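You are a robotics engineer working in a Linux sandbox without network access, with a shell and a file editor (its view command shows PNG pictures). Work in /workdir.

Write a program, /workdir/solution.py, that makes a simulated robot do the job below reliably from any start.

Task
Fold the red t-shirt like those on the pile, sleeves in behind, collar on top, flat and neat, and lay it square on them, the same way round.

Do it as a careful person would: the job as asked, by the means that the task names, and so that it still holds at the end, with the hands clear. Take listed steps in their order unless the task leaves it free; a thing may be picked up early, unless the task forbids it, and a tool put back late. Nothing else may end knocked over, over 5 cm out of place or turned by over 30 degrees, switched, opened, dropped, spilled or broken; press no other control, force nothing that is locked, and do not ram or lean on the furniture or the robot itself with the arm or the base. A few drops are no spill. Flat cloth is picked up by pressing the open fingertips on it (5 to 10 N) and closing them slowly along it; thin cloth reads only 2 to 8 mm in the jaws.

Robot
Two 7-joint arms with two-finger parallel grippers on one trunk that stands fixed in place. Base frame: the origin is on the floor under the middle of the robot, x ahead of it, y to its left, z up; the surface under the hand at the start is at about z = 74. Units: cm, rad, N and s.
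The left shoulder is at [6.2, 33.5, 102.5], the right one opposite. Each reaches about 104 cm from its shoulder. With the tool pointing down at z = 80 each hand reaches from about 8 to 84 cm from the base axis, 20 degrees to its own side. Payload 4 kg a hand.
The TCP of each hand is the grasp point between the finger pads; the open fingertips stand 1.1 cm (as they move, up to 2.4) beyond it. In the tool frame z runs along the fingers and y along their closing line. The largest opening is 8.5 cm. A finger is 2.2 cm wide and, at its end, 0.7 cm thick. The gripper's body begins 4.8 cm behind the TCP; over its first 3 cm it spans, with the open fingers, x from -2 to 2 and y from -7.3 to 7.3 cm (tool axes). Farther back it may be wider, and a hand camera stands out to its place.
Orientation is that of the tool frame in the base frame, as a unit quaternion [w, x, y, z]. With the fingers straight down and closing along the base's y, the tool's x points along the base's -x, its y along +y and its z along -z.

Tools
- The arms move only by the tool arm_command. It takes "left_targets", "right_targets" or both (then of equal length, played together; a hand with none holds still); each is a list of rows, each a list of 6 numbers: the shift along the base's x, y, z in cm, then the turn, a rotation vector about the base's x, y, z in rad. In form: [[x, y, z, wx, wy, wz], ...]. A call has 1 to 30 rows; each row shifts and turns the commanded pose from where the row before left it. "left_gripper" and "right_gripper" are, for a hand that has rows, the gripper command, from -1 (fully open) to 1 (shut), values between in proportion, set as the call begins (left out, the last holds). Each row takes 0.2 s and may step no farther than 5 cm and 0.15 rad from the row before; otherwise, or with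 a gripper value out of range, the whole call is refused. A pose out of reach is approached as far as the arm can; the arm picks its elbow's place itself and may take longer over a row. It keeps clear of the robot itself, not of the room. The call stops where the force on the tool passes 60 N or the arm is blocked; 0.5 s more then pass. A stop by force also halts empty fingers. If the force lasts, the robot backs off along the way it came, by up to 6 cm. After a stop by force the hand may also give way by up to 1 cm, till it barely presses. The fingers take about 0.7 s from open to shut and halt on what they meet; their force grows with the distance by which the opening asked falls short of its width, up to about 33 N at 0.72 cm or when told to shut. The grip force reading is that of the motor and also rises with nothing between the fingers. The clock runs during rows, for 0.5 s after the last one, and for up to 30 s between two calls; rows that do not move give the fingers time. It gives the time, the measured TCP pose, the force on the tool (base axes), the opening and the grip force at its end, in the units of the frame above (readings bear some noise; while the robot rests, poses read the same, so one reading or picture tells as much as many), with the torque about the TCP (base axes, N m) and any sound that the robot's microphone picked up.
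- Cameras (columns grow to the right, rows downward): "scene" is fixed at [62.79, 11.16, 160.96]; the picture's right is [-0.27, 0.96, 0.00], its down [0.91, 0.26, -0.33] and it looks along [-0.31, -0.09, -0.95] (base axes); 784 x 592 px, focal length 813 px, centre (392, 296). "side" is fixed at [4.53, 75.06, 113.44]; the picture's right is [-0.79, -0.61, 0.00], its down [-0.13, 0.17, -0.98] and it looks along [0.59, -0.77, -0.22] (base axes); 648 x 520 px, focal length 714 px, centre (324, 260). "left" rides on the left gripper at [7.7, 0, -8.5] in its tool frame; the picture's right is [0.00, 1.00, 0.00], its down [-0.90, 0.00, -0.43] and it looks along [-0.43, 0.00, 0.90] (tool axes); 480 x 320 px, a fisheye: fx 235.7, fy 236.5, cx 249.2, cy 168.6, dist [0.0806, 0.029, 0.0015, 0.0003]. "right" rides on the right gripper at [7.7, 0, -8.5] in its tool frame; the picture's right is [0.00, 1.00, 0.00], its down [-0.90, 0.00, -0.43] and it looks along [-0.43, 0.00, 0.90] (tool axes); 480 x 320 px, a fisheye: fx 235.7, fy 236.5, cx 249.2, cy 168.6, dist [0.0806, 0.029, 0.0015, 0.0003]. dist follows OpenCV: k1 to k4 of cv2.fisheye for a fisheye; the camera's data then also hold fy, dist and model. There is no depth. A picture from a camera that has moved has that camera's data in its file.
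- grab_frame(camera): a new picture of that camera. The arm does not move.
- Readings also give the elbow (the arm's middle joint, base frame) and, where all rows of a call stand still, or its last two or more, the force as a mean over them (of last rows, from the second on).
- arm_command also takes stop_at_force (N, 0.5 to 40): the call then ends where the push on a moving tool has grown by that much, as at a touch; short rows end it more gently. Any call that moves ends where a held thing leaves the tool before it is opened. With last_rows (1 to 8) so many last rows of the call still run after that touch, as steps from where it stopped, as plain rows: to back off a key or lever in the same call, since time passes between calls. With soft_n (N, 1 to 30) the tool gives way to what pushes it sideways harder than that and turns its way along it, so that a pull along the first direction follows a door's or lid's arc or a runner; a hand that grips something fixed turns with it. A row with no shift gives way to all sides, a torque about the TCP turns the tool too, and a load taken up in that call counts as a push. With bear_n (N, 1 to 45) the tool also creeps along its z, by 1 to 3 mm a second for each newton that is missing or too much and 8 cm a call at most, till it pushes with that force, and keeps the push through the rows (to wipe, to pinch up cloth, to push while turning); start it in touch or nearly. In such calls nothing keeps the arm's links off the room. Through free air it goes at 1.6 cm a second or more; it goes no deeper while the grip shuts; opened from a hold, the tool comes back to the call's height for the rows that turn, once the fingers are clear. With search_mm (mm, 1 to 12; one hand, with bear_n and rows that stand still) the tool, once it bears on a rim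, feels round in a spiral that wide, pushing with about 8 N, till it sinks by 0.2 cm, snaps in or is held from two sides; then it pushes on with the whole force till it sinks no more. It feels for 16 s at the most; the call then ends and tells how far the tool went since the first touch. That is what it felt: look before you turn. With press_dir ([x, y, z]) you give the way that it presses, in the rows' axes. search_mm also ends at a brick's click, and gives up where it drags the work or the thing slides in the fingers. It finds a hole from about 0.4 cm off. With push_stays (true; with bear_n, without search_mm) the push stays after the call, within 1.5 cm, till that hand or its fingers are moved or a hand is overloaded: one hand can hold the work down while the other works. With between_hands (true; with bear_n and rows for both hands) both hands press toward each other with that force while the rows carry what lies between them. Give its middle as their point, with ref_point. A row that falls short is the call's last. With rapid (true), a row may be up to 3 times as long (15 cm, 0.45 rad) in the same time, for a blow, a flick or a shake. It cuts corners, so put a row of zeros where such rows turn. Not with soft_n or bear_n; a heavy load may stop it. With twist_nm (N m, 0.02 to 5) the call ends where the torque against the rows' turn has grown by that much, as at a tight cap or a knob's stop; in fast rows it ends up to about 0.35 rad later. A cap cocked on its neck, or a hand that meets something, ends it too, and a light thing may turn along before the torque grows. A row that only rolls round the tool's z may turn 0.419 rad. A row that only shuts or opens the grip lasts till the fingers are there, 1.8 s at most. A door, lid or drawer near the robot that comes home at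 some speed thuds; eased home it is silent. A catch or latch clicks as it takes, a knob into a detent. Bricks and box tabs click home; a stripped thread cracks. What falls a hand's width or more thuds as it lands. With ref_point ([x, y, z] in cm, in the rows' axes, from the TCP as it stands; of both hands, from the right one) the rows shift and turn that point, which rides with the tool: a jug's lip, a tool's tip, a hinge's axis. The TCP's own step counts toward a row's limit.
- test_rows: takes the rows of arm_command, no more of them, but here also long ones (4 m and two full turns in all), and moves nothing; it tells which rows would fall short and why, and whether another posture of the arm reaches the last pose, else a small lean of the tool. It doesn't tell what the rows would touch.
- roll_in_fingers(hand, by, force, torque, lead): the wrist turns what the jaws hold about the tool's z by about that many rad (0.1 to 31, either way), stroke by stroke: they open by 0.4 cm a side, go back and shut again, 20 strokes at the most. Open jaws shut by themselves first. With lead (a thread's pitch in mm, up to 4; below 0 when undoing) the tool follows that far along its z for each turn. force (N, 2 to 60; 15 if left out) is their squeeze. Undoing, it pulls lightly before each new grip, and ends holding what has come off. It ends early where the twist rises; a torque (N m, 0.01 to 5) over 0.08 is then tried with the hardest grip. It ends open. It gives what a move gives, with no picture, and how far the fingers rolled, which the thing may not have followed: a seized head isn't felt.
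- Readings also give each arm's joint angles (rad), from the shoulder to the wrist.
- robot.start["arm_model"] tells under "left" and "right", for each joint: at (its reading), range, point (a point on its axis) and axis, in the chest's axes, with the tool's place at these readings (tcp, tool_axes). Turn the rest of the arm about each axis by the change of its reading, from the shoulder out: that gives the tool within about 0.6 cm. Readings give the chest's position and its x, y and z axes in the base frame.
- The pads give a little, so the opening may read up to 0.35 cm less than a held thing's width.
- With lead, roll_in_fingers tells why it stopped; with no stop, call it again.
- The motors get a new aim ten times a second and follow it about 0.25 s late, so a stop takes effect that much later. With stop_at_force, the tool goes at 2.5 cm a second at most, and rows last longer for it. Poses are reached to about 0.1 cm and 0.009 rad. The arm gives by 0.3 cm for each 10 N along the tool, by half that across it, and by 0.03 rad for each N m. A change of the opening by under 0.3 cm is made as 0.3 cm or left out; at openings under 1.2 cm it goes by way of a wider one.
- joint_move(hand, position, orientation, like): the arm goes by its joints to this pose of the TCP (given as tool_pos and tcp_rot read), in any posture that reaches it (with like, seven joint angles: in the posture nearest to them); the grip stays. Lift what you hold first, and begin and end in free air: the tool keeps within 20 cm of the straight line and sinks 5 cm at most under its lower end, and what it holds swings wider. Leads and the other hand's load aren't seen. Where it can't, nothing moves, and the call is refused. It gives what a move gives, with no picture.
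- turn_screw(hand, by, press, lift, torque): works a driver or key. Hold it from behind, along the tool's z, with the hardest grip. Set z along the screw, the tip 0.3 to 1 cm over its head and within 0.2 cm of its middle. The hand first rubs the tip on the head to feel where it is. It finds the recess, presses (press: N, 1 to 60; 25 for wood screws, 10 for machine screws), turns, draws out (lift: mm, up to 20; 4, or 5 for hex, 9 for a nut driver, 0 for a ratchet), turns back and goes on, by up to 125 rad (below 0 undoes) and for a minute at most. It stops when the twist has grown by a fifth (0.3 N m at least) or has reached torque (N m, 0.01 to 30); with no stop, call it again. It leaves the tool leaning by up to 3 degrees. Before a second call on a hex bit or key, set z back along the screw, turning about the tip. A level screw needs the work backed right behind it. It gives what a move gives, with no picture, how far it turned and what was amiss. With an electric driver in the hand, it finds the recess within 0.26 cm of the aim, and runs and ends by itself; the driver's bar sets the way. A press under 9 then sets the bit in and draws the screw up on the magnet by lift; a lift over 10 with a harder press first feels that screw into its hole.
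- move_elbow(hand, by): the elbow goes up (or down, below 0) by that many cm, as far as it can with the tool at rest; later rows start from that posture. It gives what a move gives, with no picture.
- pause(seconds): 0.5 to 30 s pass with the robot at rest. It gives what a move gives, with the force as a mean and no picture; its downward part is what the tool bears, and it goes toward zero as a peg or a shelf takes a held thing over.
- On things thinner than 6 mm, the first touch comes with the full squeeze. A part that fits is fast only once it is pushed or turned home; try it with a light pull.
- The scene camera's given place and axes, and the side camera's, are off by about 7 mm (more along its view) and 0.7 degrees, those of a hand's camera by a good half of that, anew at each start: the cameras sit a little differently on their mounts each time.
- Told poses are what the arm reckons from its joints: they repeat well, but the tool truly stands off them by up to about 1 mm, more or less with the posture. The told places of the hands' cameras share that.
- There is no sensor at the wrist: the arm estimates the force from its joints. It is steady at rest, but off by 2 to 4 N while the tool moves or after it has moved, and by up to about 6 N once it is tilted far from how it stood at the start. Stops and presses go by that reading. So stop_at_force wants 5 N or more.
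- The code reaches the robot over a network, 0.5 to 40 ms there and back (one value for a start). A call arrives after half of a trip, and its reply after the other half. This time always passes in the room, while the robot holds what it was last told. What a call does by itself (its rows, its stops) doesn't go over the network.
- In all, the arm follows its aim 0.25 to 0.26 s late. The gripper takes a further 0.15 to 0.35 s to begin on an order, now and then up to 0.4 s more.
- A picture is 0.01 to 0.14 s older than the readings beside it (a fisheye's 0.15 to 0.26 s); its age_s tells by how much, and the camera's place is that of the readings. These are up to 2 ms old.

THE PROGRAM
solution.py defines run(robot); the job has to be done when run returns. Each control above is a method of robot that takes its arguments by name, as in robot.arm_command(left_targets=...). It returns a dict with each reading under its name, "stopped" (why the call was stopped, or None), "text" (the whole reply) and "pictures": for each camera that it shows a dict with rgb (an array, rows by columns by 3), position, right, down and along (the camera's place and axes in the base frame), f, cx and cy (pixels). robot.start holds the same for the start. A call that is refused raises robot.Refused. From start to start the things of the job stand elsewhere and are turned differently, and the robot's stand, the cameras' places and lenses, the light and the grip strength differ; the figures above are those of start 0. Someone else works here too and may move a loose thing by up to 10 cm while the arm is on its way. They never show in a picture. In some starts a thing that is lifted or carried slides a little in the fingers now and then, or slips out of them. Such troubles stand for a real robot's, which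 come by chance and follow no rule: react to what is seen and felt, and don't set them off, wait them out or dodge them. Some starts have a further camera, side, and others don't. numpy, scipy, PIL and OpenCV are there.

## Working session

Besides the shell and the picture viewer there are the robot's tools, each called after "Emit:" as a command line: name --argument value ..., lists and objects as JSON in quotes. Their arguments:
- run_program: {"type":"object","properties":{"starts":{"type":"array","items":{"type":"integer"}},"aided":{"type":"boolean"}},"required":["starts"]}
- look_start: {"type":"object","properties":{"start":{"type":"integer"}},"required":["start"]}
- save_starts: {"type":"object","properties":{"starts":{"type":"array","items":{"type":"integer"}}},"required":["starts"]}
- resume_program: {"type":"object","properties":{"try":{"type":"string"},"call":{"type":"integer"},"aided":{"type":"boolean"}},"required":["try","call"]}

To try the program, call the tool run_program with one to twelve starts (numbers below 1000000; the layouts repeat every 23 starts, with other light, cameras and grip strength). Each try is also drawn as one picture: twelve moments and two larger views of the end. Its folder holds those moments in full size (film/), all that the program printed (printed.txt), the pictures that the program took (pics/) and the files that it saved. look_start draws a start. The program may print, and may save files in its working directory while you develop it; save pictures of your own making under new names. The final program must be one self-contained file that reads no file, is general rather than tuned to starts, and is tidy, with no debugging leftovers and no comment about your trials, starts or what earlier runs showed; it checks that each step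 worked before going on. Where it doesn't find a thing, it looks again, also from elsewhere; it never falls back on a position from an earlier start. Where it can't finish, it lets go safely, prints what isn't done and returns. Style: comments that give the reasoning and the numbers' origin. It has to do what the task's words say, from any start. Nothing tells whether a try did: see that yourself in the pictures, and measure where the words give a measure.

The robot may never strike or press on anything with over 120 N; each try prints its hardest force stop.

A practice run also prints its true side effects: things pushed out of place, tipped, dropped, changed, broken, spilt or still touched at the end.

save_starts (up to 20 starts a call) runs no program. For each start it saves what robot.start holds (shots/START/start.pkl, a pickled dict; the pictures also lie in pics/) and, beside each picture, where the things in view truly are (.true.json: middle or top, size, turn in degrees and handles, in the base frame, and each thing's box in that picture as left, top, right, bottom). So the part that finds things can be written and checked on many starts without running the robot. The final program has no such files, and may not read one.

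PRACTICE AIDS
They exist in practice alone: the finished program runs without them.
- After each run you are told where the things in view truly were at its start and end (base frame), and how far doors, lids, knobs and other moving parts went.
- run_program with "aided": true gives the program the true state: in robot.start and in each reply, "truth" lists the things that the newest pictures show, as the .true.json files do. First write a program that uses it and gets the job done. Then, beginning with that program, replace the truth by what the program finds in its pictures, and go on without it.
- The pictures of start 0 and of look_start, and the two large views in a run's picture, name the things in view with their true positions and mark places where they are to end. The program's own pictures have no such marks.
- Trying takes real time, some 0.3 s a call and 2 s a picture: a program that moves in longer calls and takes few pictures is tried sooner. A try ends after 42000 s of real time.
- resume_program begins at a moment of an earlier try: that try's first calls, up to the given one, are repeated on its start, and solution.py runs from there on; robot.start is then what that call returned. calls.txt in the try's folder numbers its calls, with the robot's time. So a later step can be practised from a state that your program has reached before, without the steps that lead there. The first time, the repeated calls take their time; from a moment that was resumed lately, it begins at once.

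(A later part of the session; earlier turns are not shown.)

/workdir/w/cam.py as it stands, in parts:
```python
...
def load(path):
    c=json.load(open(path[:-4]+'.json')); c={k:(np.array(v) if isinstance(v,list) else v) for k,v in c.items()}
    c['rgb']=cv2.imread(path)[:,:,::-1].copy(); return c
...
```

```bash
cd /workdir/w; cat b_vision.py c_plan.py
```

```text
# ---------------------------------------------------------------- seeing

CAMERA_AXES = ("right", "down", "along")


def resample(shot, points):
    """A fisheye picture's colours at these points, and how well it sees each (0: not at all)."""
    rays = (points - shot["position"]).astype(np.float32)
    x, y, z = (rays @ np.float32(shot[axis]) for axis in CAMERA_AXES)
    off_axis = np.hypot(x, y) + 1e-6
    theta = np.arctan2(off_axis, z)
    scale = theta * np.polyval(np.r_[shot["dist"][::-1], 1].astype(np.float32), theta ** 2) / off_axis
    col = np.float32(shot["cx"] + shot["f"] * scale * x)
    row = np.float32(shot["cy"] + shot["fy"] * scale * y)
    rgb = cv2.remap(np.ascontiguousarray(shot["rgb"][..., :3]), col, row, cv2.INTER_LINEAR)
    # The fingers fill the picture from 25 rows under its centre on.
    border = np.minimum(np.minimum(col, shot["rgb"].shape[1] - 1 - col), np.minimum(row, shot["cy"] + 22 - row))
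    distance = length(rays)
    weight = np.clip(border / 12, 0, 1) * (rays[..., 2] / distance) ** 4 * (30 / distance) ** 2
    for centre, radius in shot["balls"]:
        to_ball = np.float32(centre - shot["position"])
        nearest = np.clip(rays @ to_ball / distance, 0, distance)
        weight[to_ball @ to_ball - 2 * nearest * (rays @ to_ball) / distance + nearest ** 2 < radius ** 2] = 0
    return rgb, weight


def chroma(rgb):
    """log(R/G) and log(G/B): these stay the same in light and shade."""
    return -np.diff(np.log(np.float32(rgb) + 4), axis=-1)


def redness(rgb):
    """1 for the shirt, 0 for all else. log(RB/G^2) is about 0.6 for red and 0 or less for wood."""
    tint = chroma(rgb)
    return np.clip((np.minimum(tint[..., 0] - tint[..., 1], tint[..., 0] - 0.2) - 0.1) / 0.3, 0, 1)


def disc(radius):
    return cv2.getStructuringElement(cv2.MORPH_ELLIPSE, (2 * int(radius) + 1,) * 2)


def remounted(shot, error):
    """The picture's data with the camera shifted (cm) and turned (rad) along its own axes."""
    axes = np.array([shot[name] for name in CAMERA_AXES])
    turned = Rotation.from_rotvec(error[3:] @ axes).apply(axes)
    return dict(shot, position=shot["position"] + error[:3] @ axes, **dict(zip(CAMERA_AXES, turned)))


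def grain_of(rgb, valid, blur):
    """The fine pattern of light and dark in the valid part of a picture; `blur` is its size in cells."""
    light, valid = np.log(rgb.sum(-1, dtype=np.float32) + 30), np.float32(valid)
    fine, coarse = (cv2.GaussianBlur(light * valid, (0, 0), s) / (cv2.GaussianBlur(valid, (0, 0), s) + 1e-6)
                    for s in (blur, 2 * blur))
    return fine - coarse


def mount_errors(shots, points, bare, cell):
    """The error of each hand camera's mount: that which makes the grain of the bare table fall
    on the same places in all pictures. Least squares, from coarse to fine."""
    expected = np.tile([0.4, 0.4, 0.4, 0.006, 0.006, 0.006], 2)     # 4 mm and 0.35 degrees
    errors = np.zeros(12)
    for blur in np.array([0.8, 0.8, 0.8, 0.5, 0.5, 0.5, 0.3, 0.3, 0.3]) / cell:
        grains, weights, slopes = [], [], []
        for shot in shots:
            own = slice(0, 6) if shot["hand"] == LEFT else slice(6, 12)
            shot = remounted(shot, errors[own])
            rgb, weight = resample(shot, points)
            valid = np.float32(bare & (weight > 0))
            grain, weight = grain_of(rgb, valid, blur), np.sqrt(weight) * cv2.erode(valid, disc(3 * blur))
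            # How the grain at each point changes if the ray to it shifts or turns with the camera.
            rays, (dx, dy) = (points - shot["position"])[::2, ::2], np.array(np.gradient(grain, cell))[:, ::2, ::2]
            change = np.dstack([-dx, -dy, (dx * rays[..., 0] + dy * rays[..., 1]) / rays[..., 2]])
            axes = np.array([shot[name] for name in CAMERA_AXES])
            slope = np.zeros(dx.shape + (12,))
            slope[..., own] = np.dstack([change @ axes.T, np.cross(rays, change) @ axes.T])
            grains.append(grain[::2, ::2, None]), weights.append(weight[::2, ::2, None]), slopes.append(slope)
        weights = np.array(weights)
        both = np.concatenate([slopes, grains], -1)
        both -= (both * weights).sum(0) / (weights.sum(0) + 1e-9)
        # Shadows and glints differ between the pictures, and count less.
        rows = (both * np.sqrt(weights / (1 + (both[..., 12:] / 0.01) ** 2)))[weights[..., 0] > 0] / 0.05
        normal = rows.T @ rows
        errors -= np.linalg.solve(normal[:12, :12] + np.diag(expected ** -2.0), normal[:12, 12] + errors / expected ** 2)
    return {LEFT: errors[:6], RIGHT: errors[6:]}


class TopView:
    """Several pictures thrown onto the level z and merged, as if seen from straight above."""

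    def __init__(self, shots, centre, half, z, cell=0.2):
        self.cell, self.z, self.origin = cell, z, np.asarray(centre[:2], float) - half
        steps = np.arange(0, 2 * half, cell)
        self.xy = self.origin + lattice(steps, steps)
        points = np.dstack([self.xy, np.full(self.xy.shape[:2], z)])
        self.layers = [resample(shot, points) for shot in shots]
        self.weight = sum(weight for _, weight in self.layers)

    def merged(self, score):
        return sum(score(rgb) * weight for rgb, weight in self.layers) / (self.weight + 1e-9)

    def at(self, image, points):
        """The image's values at points of the base frame."""
        index = np.rint((np.asarray(points) - self.origin) / self.cell).astype(int)
        index = np.clip(index, 0, image.shape[0] - 1)
        return image[index[..., 0], index[..., 1]]

    def shape(self, mask, thinnest=0.4):
        """The largest patch of a mask, or None if there is none."""
        mask = cv2.morphologyEx(np.uint8(mask), cv2.MORPH_OPEN, disc(thinnest / self.cell))
        contours, _ = cv2.findContours(mask, cv2.RETR_EXTERNAL, cv2.CHAIN_APPROX_NONE)
        contour = max(contours, key=cv2.contourArea, default=None)
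        if contour is None or cv2.contourArea(contour) * self.cell ** 2 < 40:
            return None
        return Shape(self, contour)

    def red(self):
        return self.shape(self.merged(redness) > 0.5)


def relief(shots, centre, levels):
    """The red cloth's heights round a point, and where they lie: for each patch of 1.5 cm, the level at
    which its grain falls on the same places in pairs of pictures. Both pictures of a pair have the
    same heading, so that an error of the camera's mount shifts them alike."""
    agreement = []
    for z in levels:
        view = TopView(shots, centre, 16, z)
        valid = [cv2.erode(np.uint8((redness(rgb) > 0.5) & (weight > 0)), disc(0.6 / view.cell)) for rgb, weight in view.layers]
        grains = np.array([own * grain_of(rgb, own, 0.25 / view.cell) for (rgb, _), own in zip(view.layers, valid)])
        common, total = (cv2.GaussianBlur(image.sum(0), (0, 0), 1.5 / view.cell) for image in (grains[::2] * grains[1::2], grains ** 2))
        agreement.append(common / (total + 1e-9))
    return levels[np.argmax(agreement, 0)], view.xy


class Shape:
    """A patch on a top view, with its outline running anticlockwise in steps of STEP."""

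    STEP = 0.5

    def __init__(self, view, contour):
        self.view = view
        self.mask = cv2.drawContours(np.zeros(view.weight.shape, np.uint8), [contour], 0, 1, -1)
        self.area = self.mask.sum() * view.cell ** 2
        self.middle = view.xy[self.mask > 0].mean(0)
        inner, outer = (cv2.distanceTransform(m, cv2.DIST_L2, 5) for m in (self.mask, 1 - self.mask))
        self.signed = (inner - outer - (self.mask - 0.5)) * view.cell
        points = view.origin + contour[:, 0, ::-1] * view.cell
        if cv2.contourArea(np.float32(points), True) < 0:
            points = points[::-1]
        points = sum(np.roll(points, k, 0) for k in range(-2, 3)) / 5
        self.outline = along_line(np.vstack([points, points[:1]]), self.STEP)

    def depth(self, points):
        """How far inside the outline the points lie (below 0: outside)."""
        return self.view.at(self.signed, points)

    def whole(self):
        """Whether the pictures show all round the patch."""
        unseen = np.pad(self.view.weight[1:-1, 1:-1] <= 0, 1, constant_values=True)
        return not (unseen & (self.signed > -1)).any()

    def edge(self, start, direction):
        """The point where a ray from inside leaves the patch."""
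        ray = start + np.arange(0, 60, 0.1)[:, None] * direction
        return ray[np.argmax(self.depth(ray) < 0)]

    def sides(self, place, us):
        """How far the patch reaches to the left and to the right of a frame's axis, at each u."""
        ways, middles = unit(place[2] + np.array([1, -1]) * np.pi / 2), placed(place, [(u, 0) for u in us])
        return np.array([[length(self.edge(middle, way) - middle) for way in ways] for middle in middles])

    def corners(self):
        """The outline's points where it turns by over 0.4 rad within 3.5 cm."""
        k = int(3.5 / self.STEP)
        turn = wrap(angle(np.roll(self.outline, -k, 0) - self.outline)
                    - angle(self.outline - np.roll(self.outline, k, 0)))
        around = np.max([np.roll(turn, shift) for shift in range(-k, k + 1)], 0)
        return self.outline[(turn >= around) & (turn >= min(0.4, turn.max()))]

    def corner_near(self, point):
        return min(self.corners(), key=lambda corner: length(corner - point))

    def inside_of(self, tip, by):
        """The point `by` in from a tip, toward the middle of the cloth round it, and that direction."""
        near = tip + lattice(*[np.arange(-4, 4.1, 0.25)] * 2).reshape(-1, 2)
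        near = near[(length(near - tip) < 4) & (self.depth(near) > 0)]
        inward = angle(near.mean(0) - tip)
        return tip + by * unit(inward), inward

    def fit(self, border, place, shift, turn):
        """The place, near the given one, that lays the border on the outline, and the mean misfit."""
        for _ in range(4):
            steps = np.linspace(-1, 1, 13)
            grid = np.stack(np.meshgrid(shift * steps, shift * steps, turn * steps), -1).reshape(-1, 3)
            points = placed((place + grid)[:, None], border)
            # Beyond 2 cm a point belongs to some other edge, and must not pull.
            misfit = np.minimum(np.abs(self.depth(points)), 2).mean(1) + 1e-3 * length(grid[:, :2])
            place = place + grid[np.argmin(misfit)]
            shift, turn = shift / 3, turn / 3
        return place, misfit.min()


class Box:
    """A rectangle on the table: its place (middle and direction) and size."""

    def __init__(self, place, long, wide):
        self.place, self.long, self.wide = place, long, wide

    def distance(self, points):
        """How far points lie outside it (below 0: inside)."""
        beyond = np.abs(seen_from(self.place, points)) - (self.long / 2, self.wide / 2)
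        return length(np.maximum(beyond, 0)) + np.minimum(beyond.max(-1), 0)


def find_table_and_pile(view, shirt):
    """The table top as a Box, and the patch on it that is neither wood nor red (or None)."""
    tint = np.dstack([view.merged(lambda rgb: chroma(rgb)[..., k]) for k in (0, 1)])
    wood = np.median(tint[(length(view.xy - shirt.middle) < 35) & (view.weight > 0)], axis=0)
    warmth = tint @ wood / (wood @ wood)
    light = view.merged(lambda rgb: np.log(rgb.sum(-1) + 30.0))
    dyed = (length(tint - warmth[..., None].clip(0, 1) * wood) > 0.3) & (view.weight > 0)
    plain = (view.weight > 0) & (cv2.dilate(np.uint8(dyed), disc(3 / view.cell)) == 0)
    # Going out from the shirt in each direction, the table ends at the first long straight line
    # across which colour and brightness jump: by 0.4 or more, where planks and shadows give 0.25.
    out, across, turns = np.arange(4, 120, 0.5), np.arange(-30, 30.1, 2), np.radians(np.arange(360))
    edges = []
    for turn in turns:
        points = placed(np.r_[shirt.middle, turn], lattice(out, across))
        warm, bright, known = (view.at(image, points) for image in (warmth, light, plain))
        jump = (warm[:-4] - warm[4:] + np.abs(bright[:-4] - bright[4:])) * (known[:-4] & known[4:])
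        line = np.percentile(jump, 40, axis=1)
        first = np.argmax(line >= min(0.35, 0.9 * line.max()))
        at = first + np.argmax(line[first:first + 5])
        edges.append((out[at + 2], np.minimum(jump[at], 1).mean()) if line[at] > 0.15 else (out[-1], 0))
    edges = np.array(edges).reshape(4, 90, 2)
    best = np.argmax(edges[..., 1].sum(0))
    ahead, left, behind, right = edges[:, best, 0]
    middle = placed(np.r_[shirt.middle, turns[best]], ((ahead - behind) / 2, (left - right) / 2))
    table = Box(np.r_[middle, turns[best]], ahead + behind, left + right)
    other = (length(tint - wood) > 0.3) & (view.weight > 0) & (table.distance(view.xy) < -2) & (shirt.signed < -1)
    return table, view.shape(other & dyed, thinnest=4) or view.shape(other, thinnest=6)


def folded_outline(long, wide):
    """A folded shirt round its middle. The shoulders slope by 2 cm and the neck dips by 1.1."""
    u, v = long / 2, wide / 2
    half = [(-u, 0), (0.5 - u, v - 1.2), (2 - u, v - 0.6), (u - 2, v), (u - 1, 6.2), (u, 5.1), (u - 0.8, 2.8), (u - 1.1, 0)]
    return along_line(half + [(a, -b) for a, b in half[-2::-1]], 0.7)


class Folded(Box):
    """The box of a folded shirt, directed toward its collar; that may be known to lie `about` so."""

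    def __init__(self, shape, about=None):
        self.shape, self.area, fits = shape, shape.area, []
        turns = np.radians(cv2.minAreaRect(np.float32(shape.outline))[2]) + np.arange(4) * np.pi / 2
        for turn in turns if about is None else [turns[np.argmax(np.cos(turns - about))]]:
            place = np.r_[shape.middle, wrap(turn)]
            own = seen_from(place, shape.outline)
            place[:2] = placed(place, (own.min(0) + own.max(0)) / 2)
            fits.append(shape.fit(folded_outline(*np.ptp(own, axis=0)), place, 1.0, 0.1))
        self.place, self.misfit = min(fits, key=lambda fit: fit[1])
        self.long, self.wide = np.ptp(seen_from(self.place, shape.outline), axis=0)


# The red shirt laid flat, measured in pictures of it. Its own frame lies in its middle, with u
# running from the collar to the hem.
SHIRT_LENGTH, SHIRT_WIDTH = 43.0, 30.5
HALF = SHIRT_LENGTH / 2
HEM_CORNER, SLEEVE_TIP = np.array([HALF, SHIRT_WIDTH / 2]), np.array([-11, 24.2])
SHIRT = mirrored([HEM_CORNER, (-3.3, 15.6), (-2.6, 19.8), SLEEVE_TIP, (-17, 14.5), (-20.3, 6.4), (-HALF, 5.3), (-20.4, 2)])


def match_shirt(shirt):
    """The place of a flat shirt that has most of its outline in common with a partly folded one,
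    and that share of it. Cloth outside the flat shirt counts against a place."""
    border = along_line(SHIRT + SHIRT[:1], 2.0)
    outward = unit(angle(np.roll(border, -1, 0) - np.roll(border, 1, 0)) - np.pi / 2)
    spots, matches = shirt.middle + lattice(*[np.arange(-12, 12.1, 1.2)] * 2).reshape(-1, 2), []
    for turn in np.radians(np.arange(-180, 180, 4)):
        places = np.c_[spots, np.full(len(spots), turn)]
        inner, outer, beyond = (shirt.depth(placed(places[:, None], border + by * outward)) > 0 for by in (-1.3, 1.3, 3.5))
        share = (inner & ~outer).mean(1) - beyond.mean(1)
        matches.append((places[np.argmax(share)], share.max()))
    return max(matches, key=lambda match: match[1])


def seam_strength(view, curve, places):
    """For each place of a curve, how much darker the cloth is on it than 0.6 cm to either side."""
    brightness = cv2.GaussianBlur(view.merged(lambda rgb: np.log(rgb.sum(-1) + 12.0)), (0, 0), 0.15 / view.cell)
    normal = unit(angle(np.gradient(curve, axis=0)) + np.pi / 2)
    on, inner, outer = (view.at(brightness, placed(places[:, None], curve + k * normal)) for k in (0, -0.6, 0.6))
    return np.clip(np.minimum(inner, outer) - on, -0.04, 0.04).mean(1)


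def find_neck(view, guess):
    """The front neckline's place (midway between the collar's tips) near a guess, and how
    clearly it stands out from the plain cloth, in standard deviations."""
    arc = np.linspace(-1.25, 1.25, 31)
    curve = np.stack([-5.6 * np.cos(arc), 5.7 * np.sin(arc)], -1)
    grid = np.stack(np.meshgrid(np.arange(-2.5, 2.6, 0.2), np.arange(-4, 4.1, 0.2), [0]), -1).reshape(-1, 3)
    places = np.c_[placed(guess, grid[:, :2]), guess[2] + grid[:, 2]]
    strength = seam_strength(view, curve, places)
    spread = 1.5 * np.median(np.abs(strength - np.median(strength)))
    return places[np.argmax(strength)], (strength.max() - np.median(strength)) / spread



# ---------------------------------------------------------------- planning
# A cost tells, for each of many places of the shirt, how awkward a step is: 0 is easy, 10 is hard.
# The shirt's place is its middle, directed from the collar to the hem.

TABLE_Z = 74.0          # as the task gives it; good enough for planning, and felt before any pinch
CUFF_AT = -9.6          # the sleeves' ends are pinched this far along the shirt, near their tips
CUFF_SLANT = 0.3        # the sleeves' ends face this far from square, toward the hem
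PACKET_ROLL = 0.28      # the lean that sets one finger on the folded shirt (1 cm up) and one beside it, 4 cm off
# The shirt is taken by its sides three times, and drawn that way: {distance: cost} for each time.
# A sleeve is tucked under by up to 5 cm, and unrolls as the shirt moves off it by twice that.
UNROLL = {4: 25, 8: 8, 11: 0.5, 13: 0, 15: 0.3, 18: 0.7, 21: 1.2}
DRAWS = (UNROLL, UNROLL, {0: 0, 3: 1, 6: 1.3, 9: 1.6, 12: 1.9})
# Before it is folded in half it may be pulled nearer by its shoulders: {distance: cost}.
PULLS = {0: 0, 4: 0.6, 8: 0.8, 12: 1, 16: 1.2, 20: 1.5, 24: 1.9}

GRID_START, GRID_STEP, GRID_SIZE = np.array([30, -60, -1.5]), np.array([3, 3, 0.1]), (20, 43, 31)
GRID = GRID_START + GRID_STEP * np.indices(GRID_SIZE).reshape(3, -1).T


def tabled(costs):
    """A function that looks up costs given on GRID. They are blurred a little, since cloth lands
    about 1 cm and 0.04 rad off its aim."""
    table = ndimage.gaussian_filter(costs.reshape(GRID_SIZE), 0.4)
    return lambda places: ndimage.map_coordinates(table, ((places - GRID_START) / GRID_STEP).T, order=1, cval=1e4)


def shifted(places, u, v):
    return np.c_[placed(places, (u, v)), places[:, 2]]


def posture(hand, xy, height=0.0, inward=None, roll=0.0):
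    """The cost of having the fingertips at the points xy, and points along the arm there.
    A hand that pinches along the direction `inward` may lean for reach only square to it."""
    tip = np.c_[xy, np.full(len(xy), TABLE_Z + height + 2.5)]
    way = unit(bearing(hand, xy) if inward is None else facing_out(hand, xy, inward + np.pi / 2))
    aside = 0 if inward is None else roll * unit(inward)
    # The least lean that brings the wrist within reach, by the law of cosines.
    span = np.c_[xy - HAND_LENGTH * aside, tip[:, 2]] - SHOULDER[hand]
    out, down = (span[:, :2] * way).sum(1), -span[:, 2]
    cosine = (length(span) ** 2 + HAND_LENGTH ** 2 - FULL_STRETCH ** 2) / (2 * HAND_LENGTH * np.hypot(out, down))
    tilt = np.clip(np.arctan2(out, down) - np.arccos(np.clip(cosine, -1, 1)), 0, 1.3 if height else 1.0)
    lean = tilt[:, None] * way + aside
    joint = wrist(tip, lean)
    bend = elbow(hand, joint)
    limb = np.concatenate([np.linspace(tip, joint, 5)[1:], np.linspace(joint, bend, 5)[1:],
                           np.linspace(bend, SHOULDER[hand], 5)[2:4]])
    # Pinches are sure up to a lean of 0.3 rad; held cloth minds a lean less.
    cost = (np.maximum(tilt - (0.6 if height else 0.3), 0) / 0.25) ** 2
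    cost += 5 * np.maximum(stretch(hand, tip, lean) - FULL_STRETCH, 0) ** 2 + (cramp(hand, tip, lean) / 5) ** 2
    return cost, np.float32(limb)


def strain(postures):
    """The cost of {hand: posture}. The arms must neither meet nor cross."""
    (left_cost, left), (right_cost, right) = postures[LEFT], postures[RIGHT]
    room = np.float32([7.5] * 8 + [6] * 2)[:, None]      # round hand and forearm, and round the upper arm
    gap = np.min([(np.sqrt(np.einsum("ijk,ijk->ij", right - point, right - point)) - room).min(0) - own
                  for point, own in zip(left, room)], 0)
    crossed = np.all([bearing(hand, right[3]) > bearing(hand, left[3]) for hand in HANDS], 0)
    return left_cost + right_cost + (np.minimum(gap, 0) / 1.5) ** 2 + 100 * crossed


def strain_at(points):
    """The cost of pinching at {hand: point}."""
    return strain({hand: posture(hand, point[None]) for hand, point in points.items()})[0]


def swapped(points):
    return {hand: points[OTHER[hand]] for hand in HANDS}


def side_by_side(places, u, v, height=0.0, inward=None, roll=0.0):
    """The cost of the hands at (u, v) and (u, -v); `inward` is the left one's, from the axis."""
    return strain({hand: posture(hand, placed(places, (u, side * v)), height,
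                                 None if inward is None else places[:, 2] + side * inward, roll)
                   for hand, side in SIDE.items()})


def one_side(places, at_cuff, cuff, corner, height=0.0):
    """The cost of the hands at a cuff and a hem corner that lie so far to the left of the axis."""
    inward = places[:, 2] - np.sign(cuff) * np.array([[np.pi / 2 + CUFF_SLANT], [np.pi / 2]])
    return strain({hand: posture(hand, placed(places, point), height, None if height else way)
                   for hand, point, way in zip((at_cuff, OTHER[at_cuff]), ((CUFF_AT, cuff), (19.3, corner)), inward)})


def least(costs):
    return np.min(list(costs.values()), 0)


def cheapest(costs):
    return min(costs, key=lambda choice: costs[choice][0])


class Planner:
    """Chooses where on the table to work, so that the later steps are in reach too."""

    def __init__(self, table, pile):
        self.table, self.pile = table, pile
        self.after_pull, self.after_draw = cache(self.after_pull), cache(self.after_draw)

    def crowding(self, places, points, slack=0):
        """The cost of having cloth at these points. It should lie 4 cm from the pile and the table's
        near edge, though `slack` less will do, and 11 cm (a hand) from edges where walls may stand."""

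        def to_edges(spots):
            own = seen_from(self.table.place, spots)
            return np.hstack([(self.table.long / 2, self.table.wide / 2) - sign * own for sign in (1, -1)])

        near, cost = np.argmin(to_edges(np.zeros(2))), 0
        for point in points:
            spot = placed(places, point)
            edges = to_edges(spot)
            lack = np.maximum(4 - np.minimum(edges[:, near], self.pile.distance(spot) - 1), 0)
            cost = cost + 0.2 * lack + (np.maximum(lack - slack, 0) / 1.5) ** 2
            cost = cost + (np.maximum(11 - np.delete(edges, near, 1).min(1), 0) / 2.5) ** 2
        return cost

    def best_place(self, cloth, steps):
        """The cheapest place for the outline `cloth`; `steps` gives the costs of working there."""
        outline = along_line(cloth + cloth[:1], 7)
        cost = 0.3 * np.abs(GRID[:, 2]) + self.crowding(GRID, np.vstack([outline, outline[::3] / 2, [(0, 0)]]), 2)
        return GRID[np.argmin(tabled(cost + steps(GRID))(GRID))]

    def side_costs(self, places, taken):
        """The cost of all that is left to do, for each way of taking the next side: (side, draw,
        hand at the cuff). `taken` lists the sides taken so far."""
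        costs, cuff = {}, 23 if taken else 20
        for side, hand in product([-taken[-1]] if taken else [1, -1], HANDS):
            now = one_side(places, hand, side * cuff, side * 14.7)
            now += self.crowding(places, [(CUFF_AT, side * (cuff + 1.6)), (19.3, side * 16.3)], 2)
            for draw, price in DRAWS[len(taken)].items():
                # In a draw the shirt also creeps 0.7 cm toward its hem.
                costs[side, draw, hand] = now + price + self.after_draw((*taken, side), hand)(shifted(places, 0.7, side * draw))
        return costs

    def after_draw(self, taken, hand):
        """The cost of all that follows the last of these draws. The sleeve in hand may pass over the pile."""
        side = taken[-1]
        cost = one_side(GRID, hand, side * 22, side * 14.7, 2) + self.crowding(GRID, [(CUFF_AT, side * 22)], 13)
        cost += self.crowding(GRID, [(u, side * 15) for u in (HALF, 9, -3)], 3) + self.crowding(GRID, [(-19, side * 9)], 6)
        if len(taken) > 1:
            cost += one_side(GRID, hand, -side * 4, side * 5.5, 2)
        return tabled(cost + least(self.side_costs(GRID, taken) if len(taken) < len(DRAWS) else self.half_costs(GRID)))

    def half_costs(self, places):
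        """The cost of folding in half and lifting, for each pull."""
        now = side_by_side(places, -19, 7.5, 0, 0) + self.crowding(places, mirrored([(-21, 7.5)]), 2)
        return {pull: now + price + self.after_pull()(shifted(places, -pull, 0)) for pull, price in PULLS.items()}

    def after_pull(self):
        """The cost of all that follows the pull. The shoulders in hand may pass the table's edge."""
        hands = side_by_side(GRID, -19, 7.5, 2) + side_by_side(GRID, 24, 7.5) + side_by_side(GRID, 19, 8, 0, -np.pi / 2, PACKET_ROLL)
        return tabled(hands + self.crowding(GRID, mirrored([(HALF + 7, 9), (19, 13), (0, 9)]), 1)
                      + self.crowding(GRID, mirrored([(-14, 9)]), 12))
```

```bash
cd /workdir; cat w/x_log.py; cat w/build.sh; ls; ls tries 2>/dev/null | tail -5
```

```text
# ======== development logging
import time, traceback, json, sys
_log=open('log.txt','a'); _n=[0]; _truth={}; _t0=time.time()
def LOG(*a):
    _log.write(' '.join(str(np.round(x,2).tolist()) if isinstance(x,(np.ndarray,float,np.floating)) else str(x) for x in a)+'\n'); _log.flush()
def DRAW(name,view,shape=None,pts=(),lines=()):
    im=sum(rgb*w[...,None] for rgb,w in view.layers)/(view.weight[...,None]+1e-9)
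    im=np.ascontiguousarray(np.uint8(im)[::-1,::-1,::-1]); n=im.shape[0]
    px=lambda p: tuple(int(round(v)) for v in (n-1-(np.asarray(p)[:2]-view.origin)/view.cell)[::-1])
    for sh in ([] if shape is None else shape if isinstance(shape,list) else [shape]):
        for p in sh.outline[::2]: cv2.circle(im,px(p),0,(0,255,255),-1)
    for p in pts: cv2.circle(im,px(p),3,(255,0,0),1)
    for l in lines:
        for p in l: cv2.circle(im,px(p),0,(255,255,255),-1)
    _n[0]+=1; cv2.imwrite('d%02d_%s.png'%(_n[0],name),im)
def _wrap(cls,name,before=None,after=None):
    f=getattr(cls,name)
    def g(self,*a,**k):
        if before: before(self,*a,**k)
        r=f(self,*a,**k)
        if after: after(self,r,*a,**k)
        return r
    setattr(cls,name,g)
def _red():
    t=_truth.get('red'); return '' if not t else 'TRUTH c%s n%s open %s top %s'%(t['own_corners'],t['neck'],t['lies_open'],t['top_z'])
def SCENE(s,name):
    for cam in ('scene','side'):
        if cam in s.arms.robot.start['pictures']:
            im=s.arms.robot.grab_frame(camera=cam)['pictures'][cam]['rgb']; _n[0]+=1; cv2.imwrite('d%02d_%s_%s.jpg'%(_n[0],name,cam),np.ascontiguousarray(im[...,2::-1]))
_stage=['']; SOFT=()
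def HOOK(s,n,m):
    r=s.arms.robot.r
    if n in type(r).__dict__: getattr(r,n)(m,s)
def _begin(m):
    def f(s,*a,**k):
        _stage[0]=m; LOG('##',m,'t',s.arms.reading['time'],'real',round(time.time()-_t0)); HOOK(s,'on_begin',m)
    return f
for _m in ('survey','fetch_back','draw_out','lay_by_corners','lay_by_hem','turn_over','take_side','fold_in_half','lay_on_pile','pat','check_result','put_down'):
    _wrap(Job,_m,before=_begin(_m),after=(lambda m:lambda s,r,*a,**k:HOOK(s,'on_end',m))(_m))
_wrap(Job,'survey',after=lambda s,r:(DRAW('survey',s.shirt.view,[s.shirt],[r]),LOG('table',s.table.place,s.table.long,s.table.wide)))
_wrap(Job,'feel_height',after=lambda s,r,*a:LOG('height',r,a[0]))
_wrap(Job,'calibrate',after=lambda s,r,*a:LOG('mount',*[s.arms.mount[h]*[1,1,1,57,57,57] for h in HANDS]))
def _pile(s,r,*a):
    p=s.pile; t=_truth.get('teal'); DRAW('pile',p.shape.view,p.shape,lines=[placed(p.place,folded_outline(p.long,p.wide))])
    LOG('pile',p.place,p.long,p.wide,'misfit',p.misfit,*(('err',seen_from(np.r_[t['centre'][:2],np.radians(t['yaw']+90)],p.place[:2]),np.degrees(wrap(p.place[2]-np.radians(t['yaw']+90)))) if t else ()))
_wrap(Job,'look_at_pile',after=_pile)
_wrap(Job,'look_at_shirt',after=lambda s,r,*a,**k:(DRAW('shirt_'+_stage[0],r.view,r),LOG('shirt area',r.area,_red())))
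_wrap(Planner,'best_place',after=lambda s,r,c,f:LOG('place',r,'cost',s.crowding(r[None],along_line(c+c[:1],7),2)[0],f(r[None])[0]))
_wrap(Job,'pinch',before=lambda s,g,*a,**k:(DRAW('pinch_'+_stage[0],s.shirt.view,s.shirt,[p for p,_ in g.values()]),LOG('pinch',*[x for h,(p,a) in g.items() for x in (h,p,a)])),
      after=lambda s,r,g,*a,**k:LOG('   got',*[(s.arms.opening(h),s.arms.reading[h+'_gripper_force'],np.round(length(s.arms.aim[h][4:]),2).item()) for h in g]))
def _locate(s,r):
    own=seen_from(s.place,s.shirt.outline)
    LOG('   = place',s.place,'misfit',r,'ends',np.array([own[:,0].min(),own[:,0].max()]),'wide',np.array([own[:,1].max(),own[:,1].min()]),'edges',*s.shirt.sides(s.place,(19,10,0,-5,-10,-16)).T.round(1),_red())
    if _stage[0]!='lay_by_hem': SCENE(s,_stage[0])
_wrap(Job,'locate',after=_locate)
_wrap(Job,'neckline',after=lambda s,r:LOG('   = front',r))
def _packet(s,r):
    p=s.packet.place; edge=lambda u,k:length(s.shirt.edge(placed(p,(u,0)),unit(p[2]+k*np.pi/2))-placed(p,(u,0)))
    LOG('   = packet',p,'size',s.packet.long,s.packet.wide,'misfit',s.packet.misfit,'edges',*[np.array([edge(u,k) for u in (7,3,0,-7)]).round(1) for k in (1,-1)],_red())
    if _stage[0]!='check_result': SCENE(s,'packet')
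def _always(name,log):
    f=getattr(Job,name)
    def g(s,*a):
        try: return f(s,*a)
        except Mishap: raise
        finally:
            if not isinstance(sys.exc_info()[1],_Late): log(s,None)
    setattr(Job,name,g)
_always('check_folded',_packet)
ASIDE=0
_wrap(Job,'hem_offset',after=lambda s,r,*a:LOG('   = swing',r*40/35,'place',s.place,_red()))
_wrap(Job,'lead',after=lambda s,r,*a:_stage[0] in ('lay_on_pile','take_side','fold_in_half') and (LOG('   led',_red()),SCENE(s,'led_'+_stage[0])))
def _result(s,r):
    own=seen_from(s.pile.place,s.shirt.outline); LOG('   = result lo',own.min(0),'hi',own.max(0),'pile',np.array([s.pile.long,s.pile.wide])/2,'area',s.shirt.area,_red())
    LOG(json.dumps(_truth)); DRAW('result',s.shirt.view,s.shirt,lines=[placed(s.pile.place,folded_outline(s.pile.long,s.pile.wide))]); SCENE(s,'result')
_always('check_result',_result)
_ms=match_shirt
def match_shirt(sh):
    p,sc=_ms(sh); near=lambda c:{h:sh.corner_near(placed(p,1.15*c*(1,k))) for h,k in SIDE.items()}; hem,sl=near(HEM_CORNER),near(SLEEVE_TIP)
    LOG('   = match',p,sc,'area',sh.area,'hem',np.array([length(seen_from(p,hem[h])-HEM_CORNER*(1,k)) for h,k in SIDE.items()]),'strain',strain_at(hem),strain_at(sl),strain_at(swapped(sl)),'span',length(sl[LEFT]-sl[RIGHT])); return p,sc
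_ch=cheapest
def cheapest(c):
    r=_ch(c); LOG('choice',r,c[r][0]); return r
_rq=require
def require(ok,why):
    if not ok and why in SOFT: LOG('SOFT',why)
    else: _rq(ok,why)
_init=Mishap.__init__
Mishap.__init__=lambda s,*a:(LOG('MISHAP',*a),_init(s,*a))[1]
class _Late(BaseException): pass
class _Spy:
    def __init__(s,robot): s.r=robot; s.start=robot.start; s.Refused=robot.Refused; s.t=robot.start['time']; s.see(robot.start)
    def see(s,r):
        for t in r.get('truth',[]) or []:
            for k in ('red','teal','grey'):
                if k+' t-shirt' in t['name']: _truth[k]=t
    def grab_frame(s,**a):
        r=s.r.grab_frame(**a); s.see(r); return r
    def __getattr__(s,n): return getattr(s.r,n)
    def joint_move(s,**a):
        r=s.r.joint_move(**a); h=a['hand']; LOG('joint_move',r['time'],r['stopped'],r[h+'_tool_pos'],r[h+'_joint angles']); s.t=r['time']; return r
    def move_elbow(s,**a):
        r=s.r.move_elbow(**a); h=a['hand']; LOG('move_elbow',h,r['time'],r['stopped'],r[h+'_tool_pos'],r[h+'_elbow'],r[h+'_joint angles']); s.t=r['time']; return r
    def arm_command(s,**a):
        if time.time()>DEADLINE: raise _Late()
        t=time.time(); r=s.r.arm_command(**a); hs=[h for h in HANDS if h+'_targets' in a]
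        LOG(f"  t={r['time']} dt={r['time']-s.t:.1f} rows={len(a[hs[0]+'_targets'])} real={time.time()-t:.0f}",r['stopped'] or '',*[f"{h[0].upper()} {r[h+'_tool_pos']} F{r[h+'_force']} w={r[h+'_gripper_width']} g={r[h+'_gripper_force']} J{np.round(r[h+'_joint angles'],1).tolist()} E{np.round(r[h+'_elbow']).astype(int).tolist()}".replace(', ',',') for h in hs])
        s.t=r['time']
        for l in r['text'].split('\n'):
            if l and not any(l.startswith(x) for x in ('time','left_','right_','chest','left joints','right joints')): LOG('      !',l)
        pass
        return r
_run=run
def run(robot):
    try:
        spy=_Spy(robot); main(spy)
    except _Late: LOG('LATE'); print('LATE')
    except Exception: LOG(traceback.format_exc()); print(traceback.format_exc()[-400:])
    LOG('END real',round(time.time()-_t0))
_rl=relief; _H=[None]
def relief(shots,centre,levels):
    H,xy=_rl(shots,centre,levels); _H[0]=H,xy; inner=length(xy-centre)<7
    LOG('   = relief',np.percentile(H[inner],[97,50,5]),'base',np.array([length(shots[k]['position']-shots[k+1]['position']) for k in (0,2)]),_red())
    im=cv2.applyColorMap(np.uint8(np.clip((H-79)/5,0,1)*255),cv2.COLORMAP_JET); _n[0]+=1; cv2.imwrite('d%02d_relief.png'%_n[0],np.ascontiguousarray(im[::-1,::-1]))
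    return H,xy
def main(robot): _run(robot)
#!/bin/bash
# build.sh minutes extra-files...
m=$1; shift
cd /workdir/w; cat a_motion.py b_vision.py c_plan.py c_job.py x_log.py "$@" | sed 's/(0.5, -0.5), -1, 1)$/(0.5, -0.5), -1, 1)+ASIDE/' > /workdir/solution.py
echo "DEADLINE=$(( $(date +%s) + m*60 ))" >> /workdir/solution.py
__pycache__
pics
runs
shots
solution.py
start0
w
```

```bash
cd /workdir; ls runs | tail -5; ls runs/025* | head -20; cat > w/jr.py <<'E'
import re,glob,sys,numpy as np
rows=[]
for b in sys.argv[1:]:
  for f in sorted(glob.glob(f'runs/{b}*/**/log.txt',recursive=True)):
    st='';J=[]
    for l in open(f):
        if l.startswith('##'): st=l.split()[1]
        for m in re.finditer(r'([LR]) \[[^\]]*\] F\[[^\]]*\] w=\S+ g=\S+ J\[([^\]]*)\]',l):
            j=np.array(eval('['+m[2]+']')); J.append((st,m[1],j))
    if not J: continue
    A=np.array([j for _,_,j in J])
    odd=[(s,h) for s,h,j in J if abs(j[4])>1.6 or j[5]<0]
    from collections import Counter
    print(f.split('/')[1:-1],'J5',A[:,4].min(),A[:,4].max(),'J6',A[:,5].min(),'J7',A[:,6].min(),A[:,6].max(),dict(Counter(odd)))
E
python3 w/jr.py 023 024 025; python3 - <<'E'
import pickle
s=pickle.load(open('/workdir/shots/0/start.pkl','rb'))
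for h in ('left','right'):
    print([j['range'] for j in s['arm_model'][h]['joints']] if 'joints' in s['arm_model'][h] else s['arm_model'][h])
E
```

```text
025_start291
025_start294
025_start295
025_start296
025_start298
runs/025_start260:
calls.txt
d01_survey.png
d02_pile.png
d03_shirt_fetch_back.png
d04_pinch_draw_out.png
d05_pinch_draw_out.png
d06_shirt_lay_by_corners.png
d07_pinch_lay_by_corners.png
d08_shirt_lay_by_corners.png
d09_pile.png
d10_pinch_lay_by_hem.png
d11_shirt_lay_by_hem.png
d12_shirt_lay_by_hem.png
d13_pinch_take_side.png
d14_led_take_side_scene.jpg
d15_led_take_side_side.jpg
d16_led_take_side_scene.jpg
d17_led_take_side_side.jpg
d18_shirt_take_side.png
['023_start254'] J5 -0.6 0.9 J6 -0.2 J7 -1.7 1.7 {('lay_by_hem', 'R'): 1}
['023_start255'] J5 -0.3 0.7 J6 -0.1 J7 -1.8 1.5 {('lay_on_pile', 'L'): 2}
['023_start257'] J5 -0.4 0.7 J6 -0.2 J7 -1.7 1.7 {('lay_by_hem', 'R'): 2}
['023_start259'] J5 -0.3 0.7 J6 0.2 J7 -1.9 1.8 {}
['023_start262'] J5 -0.3 0.8 J6 -0.3 J7 -1.8 1.7 {('lay_on_pile', 'R'): 4}
['023_start264'] J5 -0.3 0.7 J6 -0.1 J7 -1.8 1.6 {('lay_on_pile', 'R'): 2}
['023_start267'] J5 -0.5 0.8 J6 -0.0 J7 -1.7 1.7 {}
['023_start269'] J5 -0.9 0.6 J6 0.2 J7 -1.8 1.8 {}
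['023_start270'] J5 -0.3 0.6 J6 0.3 J7 -1.8 1.7 {}
['023_start271'] J5 -0.3 0.4 J6 0.4 J7 -1.7 1.7 {}
['023_start274'] J5 -0.3 0.8 J6 0.3 J7 -2.0 1.9 {}
['023_start275'] J5 -0.3 0.7 J6 0.0 J7 -1.8 1.4 {}
['024_start276'] J5 -0.7 0.8 J6 -0.1 J7 -1.8 1.8 {('trial', 'L'): 8, ('lay_on_pile', 'R'): 2}
['024_start279'] J5 -0.3 0.7 J6 0.0 J7 -1.9 1.8 {}
['024_start280'] J5 -1.0 0.8 J6 -0.2 J7 -1.9 1.8 {('lay_by_hem', 'R'): 2, ('lay_on_pile', 'R'): 2}
['024_start281'] J5 -0.3 0.7 J6 -0.1 J7 -1.9 1.7 {('trial', 'L'): 5}
['024_start282'] J5 -0.3 0.8 J6 0.2 J7 -1.9 1.8 {}
['024_start283'] J5 -0.8 0.5 J6 0.2 J7 -1.6 1.8 {}
['024_start284'] J5 -1.1 0.9 J6 0.0 J7 -2.0 1.9 {}
['024_start285'] J5 -0.4 0.7 J6 -0.3 J7 -1.9 1.9 {('lay_on_pile', 'R'): 2}
['024_start287'] J5 -0.3 0.7 J6 -0.1 J7 -1.7 1.5 {('lay_on_pile', 'R'): 2}
['024_start292'] J5 -0.3 0.5 J6 0.2 J7 -1.9 1.6 {}
['024_start293'] J5 -0.3 0.9 J6 0.3 J7 -1.8 1.8 {}
['024_start297'] J5 -0.3 0.7 J6 0.0 J7 -1.9 1.8 {}
['025_start260'] J5 -0.4 0.4 J6 0.3 J7 -1.6 1.7 {}
['025_start277'] J5 -0.5 0.9 J6 -0.2 J7 -2.3 1.8 {('lay_by_hem', 'R'): 4}
['025_start278'] J5 -1.0 0.5 J6 -0.2 J7 -1.7 1.7 {('grip', 'L'): 2}
['025_start286'] J5 -0.3 0.6 J6 0.2 J7 -2.1 1.7 {}
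['025_start288'] J5 -0.8 0.5 J6 0.0 J7 -1.7 1.7 {}
['025_start289'] J5 -0.9 0.7 J6 -0.2 J7 -2.1 1.6 {('lay_by_hem', 'L'): 1, ('grip', 'L'): 3}
['025_start290'] J5 -0.5 2.2 J6 -1.7 J7 -3.1 1.7 {('lay_by_hem', 'R'): 1, ('grip', 'R'): 3, ('pat', 'R'): 12, ('put_down', 'R'): 7}
['025_start291'] J5 -0.4 0.9 J6 -0.0 J7 -2.0 1.8 {}
['025_start294'] J5 -0.3 0.5 J6 0.3 J7 -1.7 1.6 {}
['025_start295'] J5 -0.5 0.7 J6 -0.1 J7 -1.7 1.7 {('lay_by_hem', 'R'): 2}
['025_start296'] J5 -0.4 1.3 J6 0.3 J7 -2.0 1.6 {}
['025_start298'] J5 -0.3 0.7 J6 0.0 J7 -1.7 1.6 {}
{'at': [0.2892, 0.57212, 0.75503, 1.37113, -0.38921, 1.34792, -2.66931], 'range': [[-3.05433, 3.05433], [-2.19911, 2.19911], [-3.05433, 3.05433], [0.03491, 2.53073], [-3.05433, 3.05433], [-2.04204, 2.04204], [-3.05433, 3.05433]], 'point': [[6.0, 33.0, -12.84], [6.15, 33.52, 0.0], [17.25, 30.88, 17.69], [28.39, 27.08, 35.14], [46.74, 35.74, 30.32], [55.96, 40.41, 27.99], [55.98, 40.42, 11.25]], 'axis': [[0.0, 0.0, -1.0], [0.2853, 0.9585, 0.0], [0.5189, -0.1544, 0.8407], [-0.3445, 0.8624, 0.371], [0.8697, 0.442, -0.2197], [-0.4528, 0.8916, 0.001], [0.0008, 0.0015, -1.0]], 'slides': [False, False, False, False, False, False, False], 'tcp': [55.99, 40.44, -2.96], 'tool_axes': [[-1.0, 0.0024, -0.0008], [0.0024, 1.0, 0.0015], [0.0008, 0.0015, -1.0]]}
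{'at': [0.70599, 0.33301, -0.07348, 1.54863, 0.02548, 1.261, 2.35794], 'range': [[-3.05433, 3.05433], [-2.19911, 2.19911], [-3.05433, 3.05433], [0.03491, 2.53073], [-3.05433, 3.05433], [-2.04204, 2.04204], [-3.05433, 3.05433]], 'point': [[6.0, -33.0, -12.84], [6.35, -33.41, 0.0], [12.0, -29.43, 19.88], [16.78, -24.52, 39.78], [30.4, -10.05, 33.44], [37.54, -2.92, 30.21], [37.53, -2.91, 13.46]], 'axis': [[0.0, 0.0, 1.0], [-0.6488, 0.7609, 0.0], [-0.2487, -0.2121, -0.9451], [-0.6999, 0.7138, 0.024], [-0.6749, -0.672, 0.3049], [-0.7057, 0.7086, -0.0002], [-0.0001, 0.0002, 1.0]], 'slides': [False, False, False, False, False, False, False], 'tcp': [37.53, -2.92, -0.74], 'tool_axes': [[-1.0, 0.0002, -0.0001], [0.0002, 1.0, -0.0002], [0.0001, -0.0002, -1.0]]}
```

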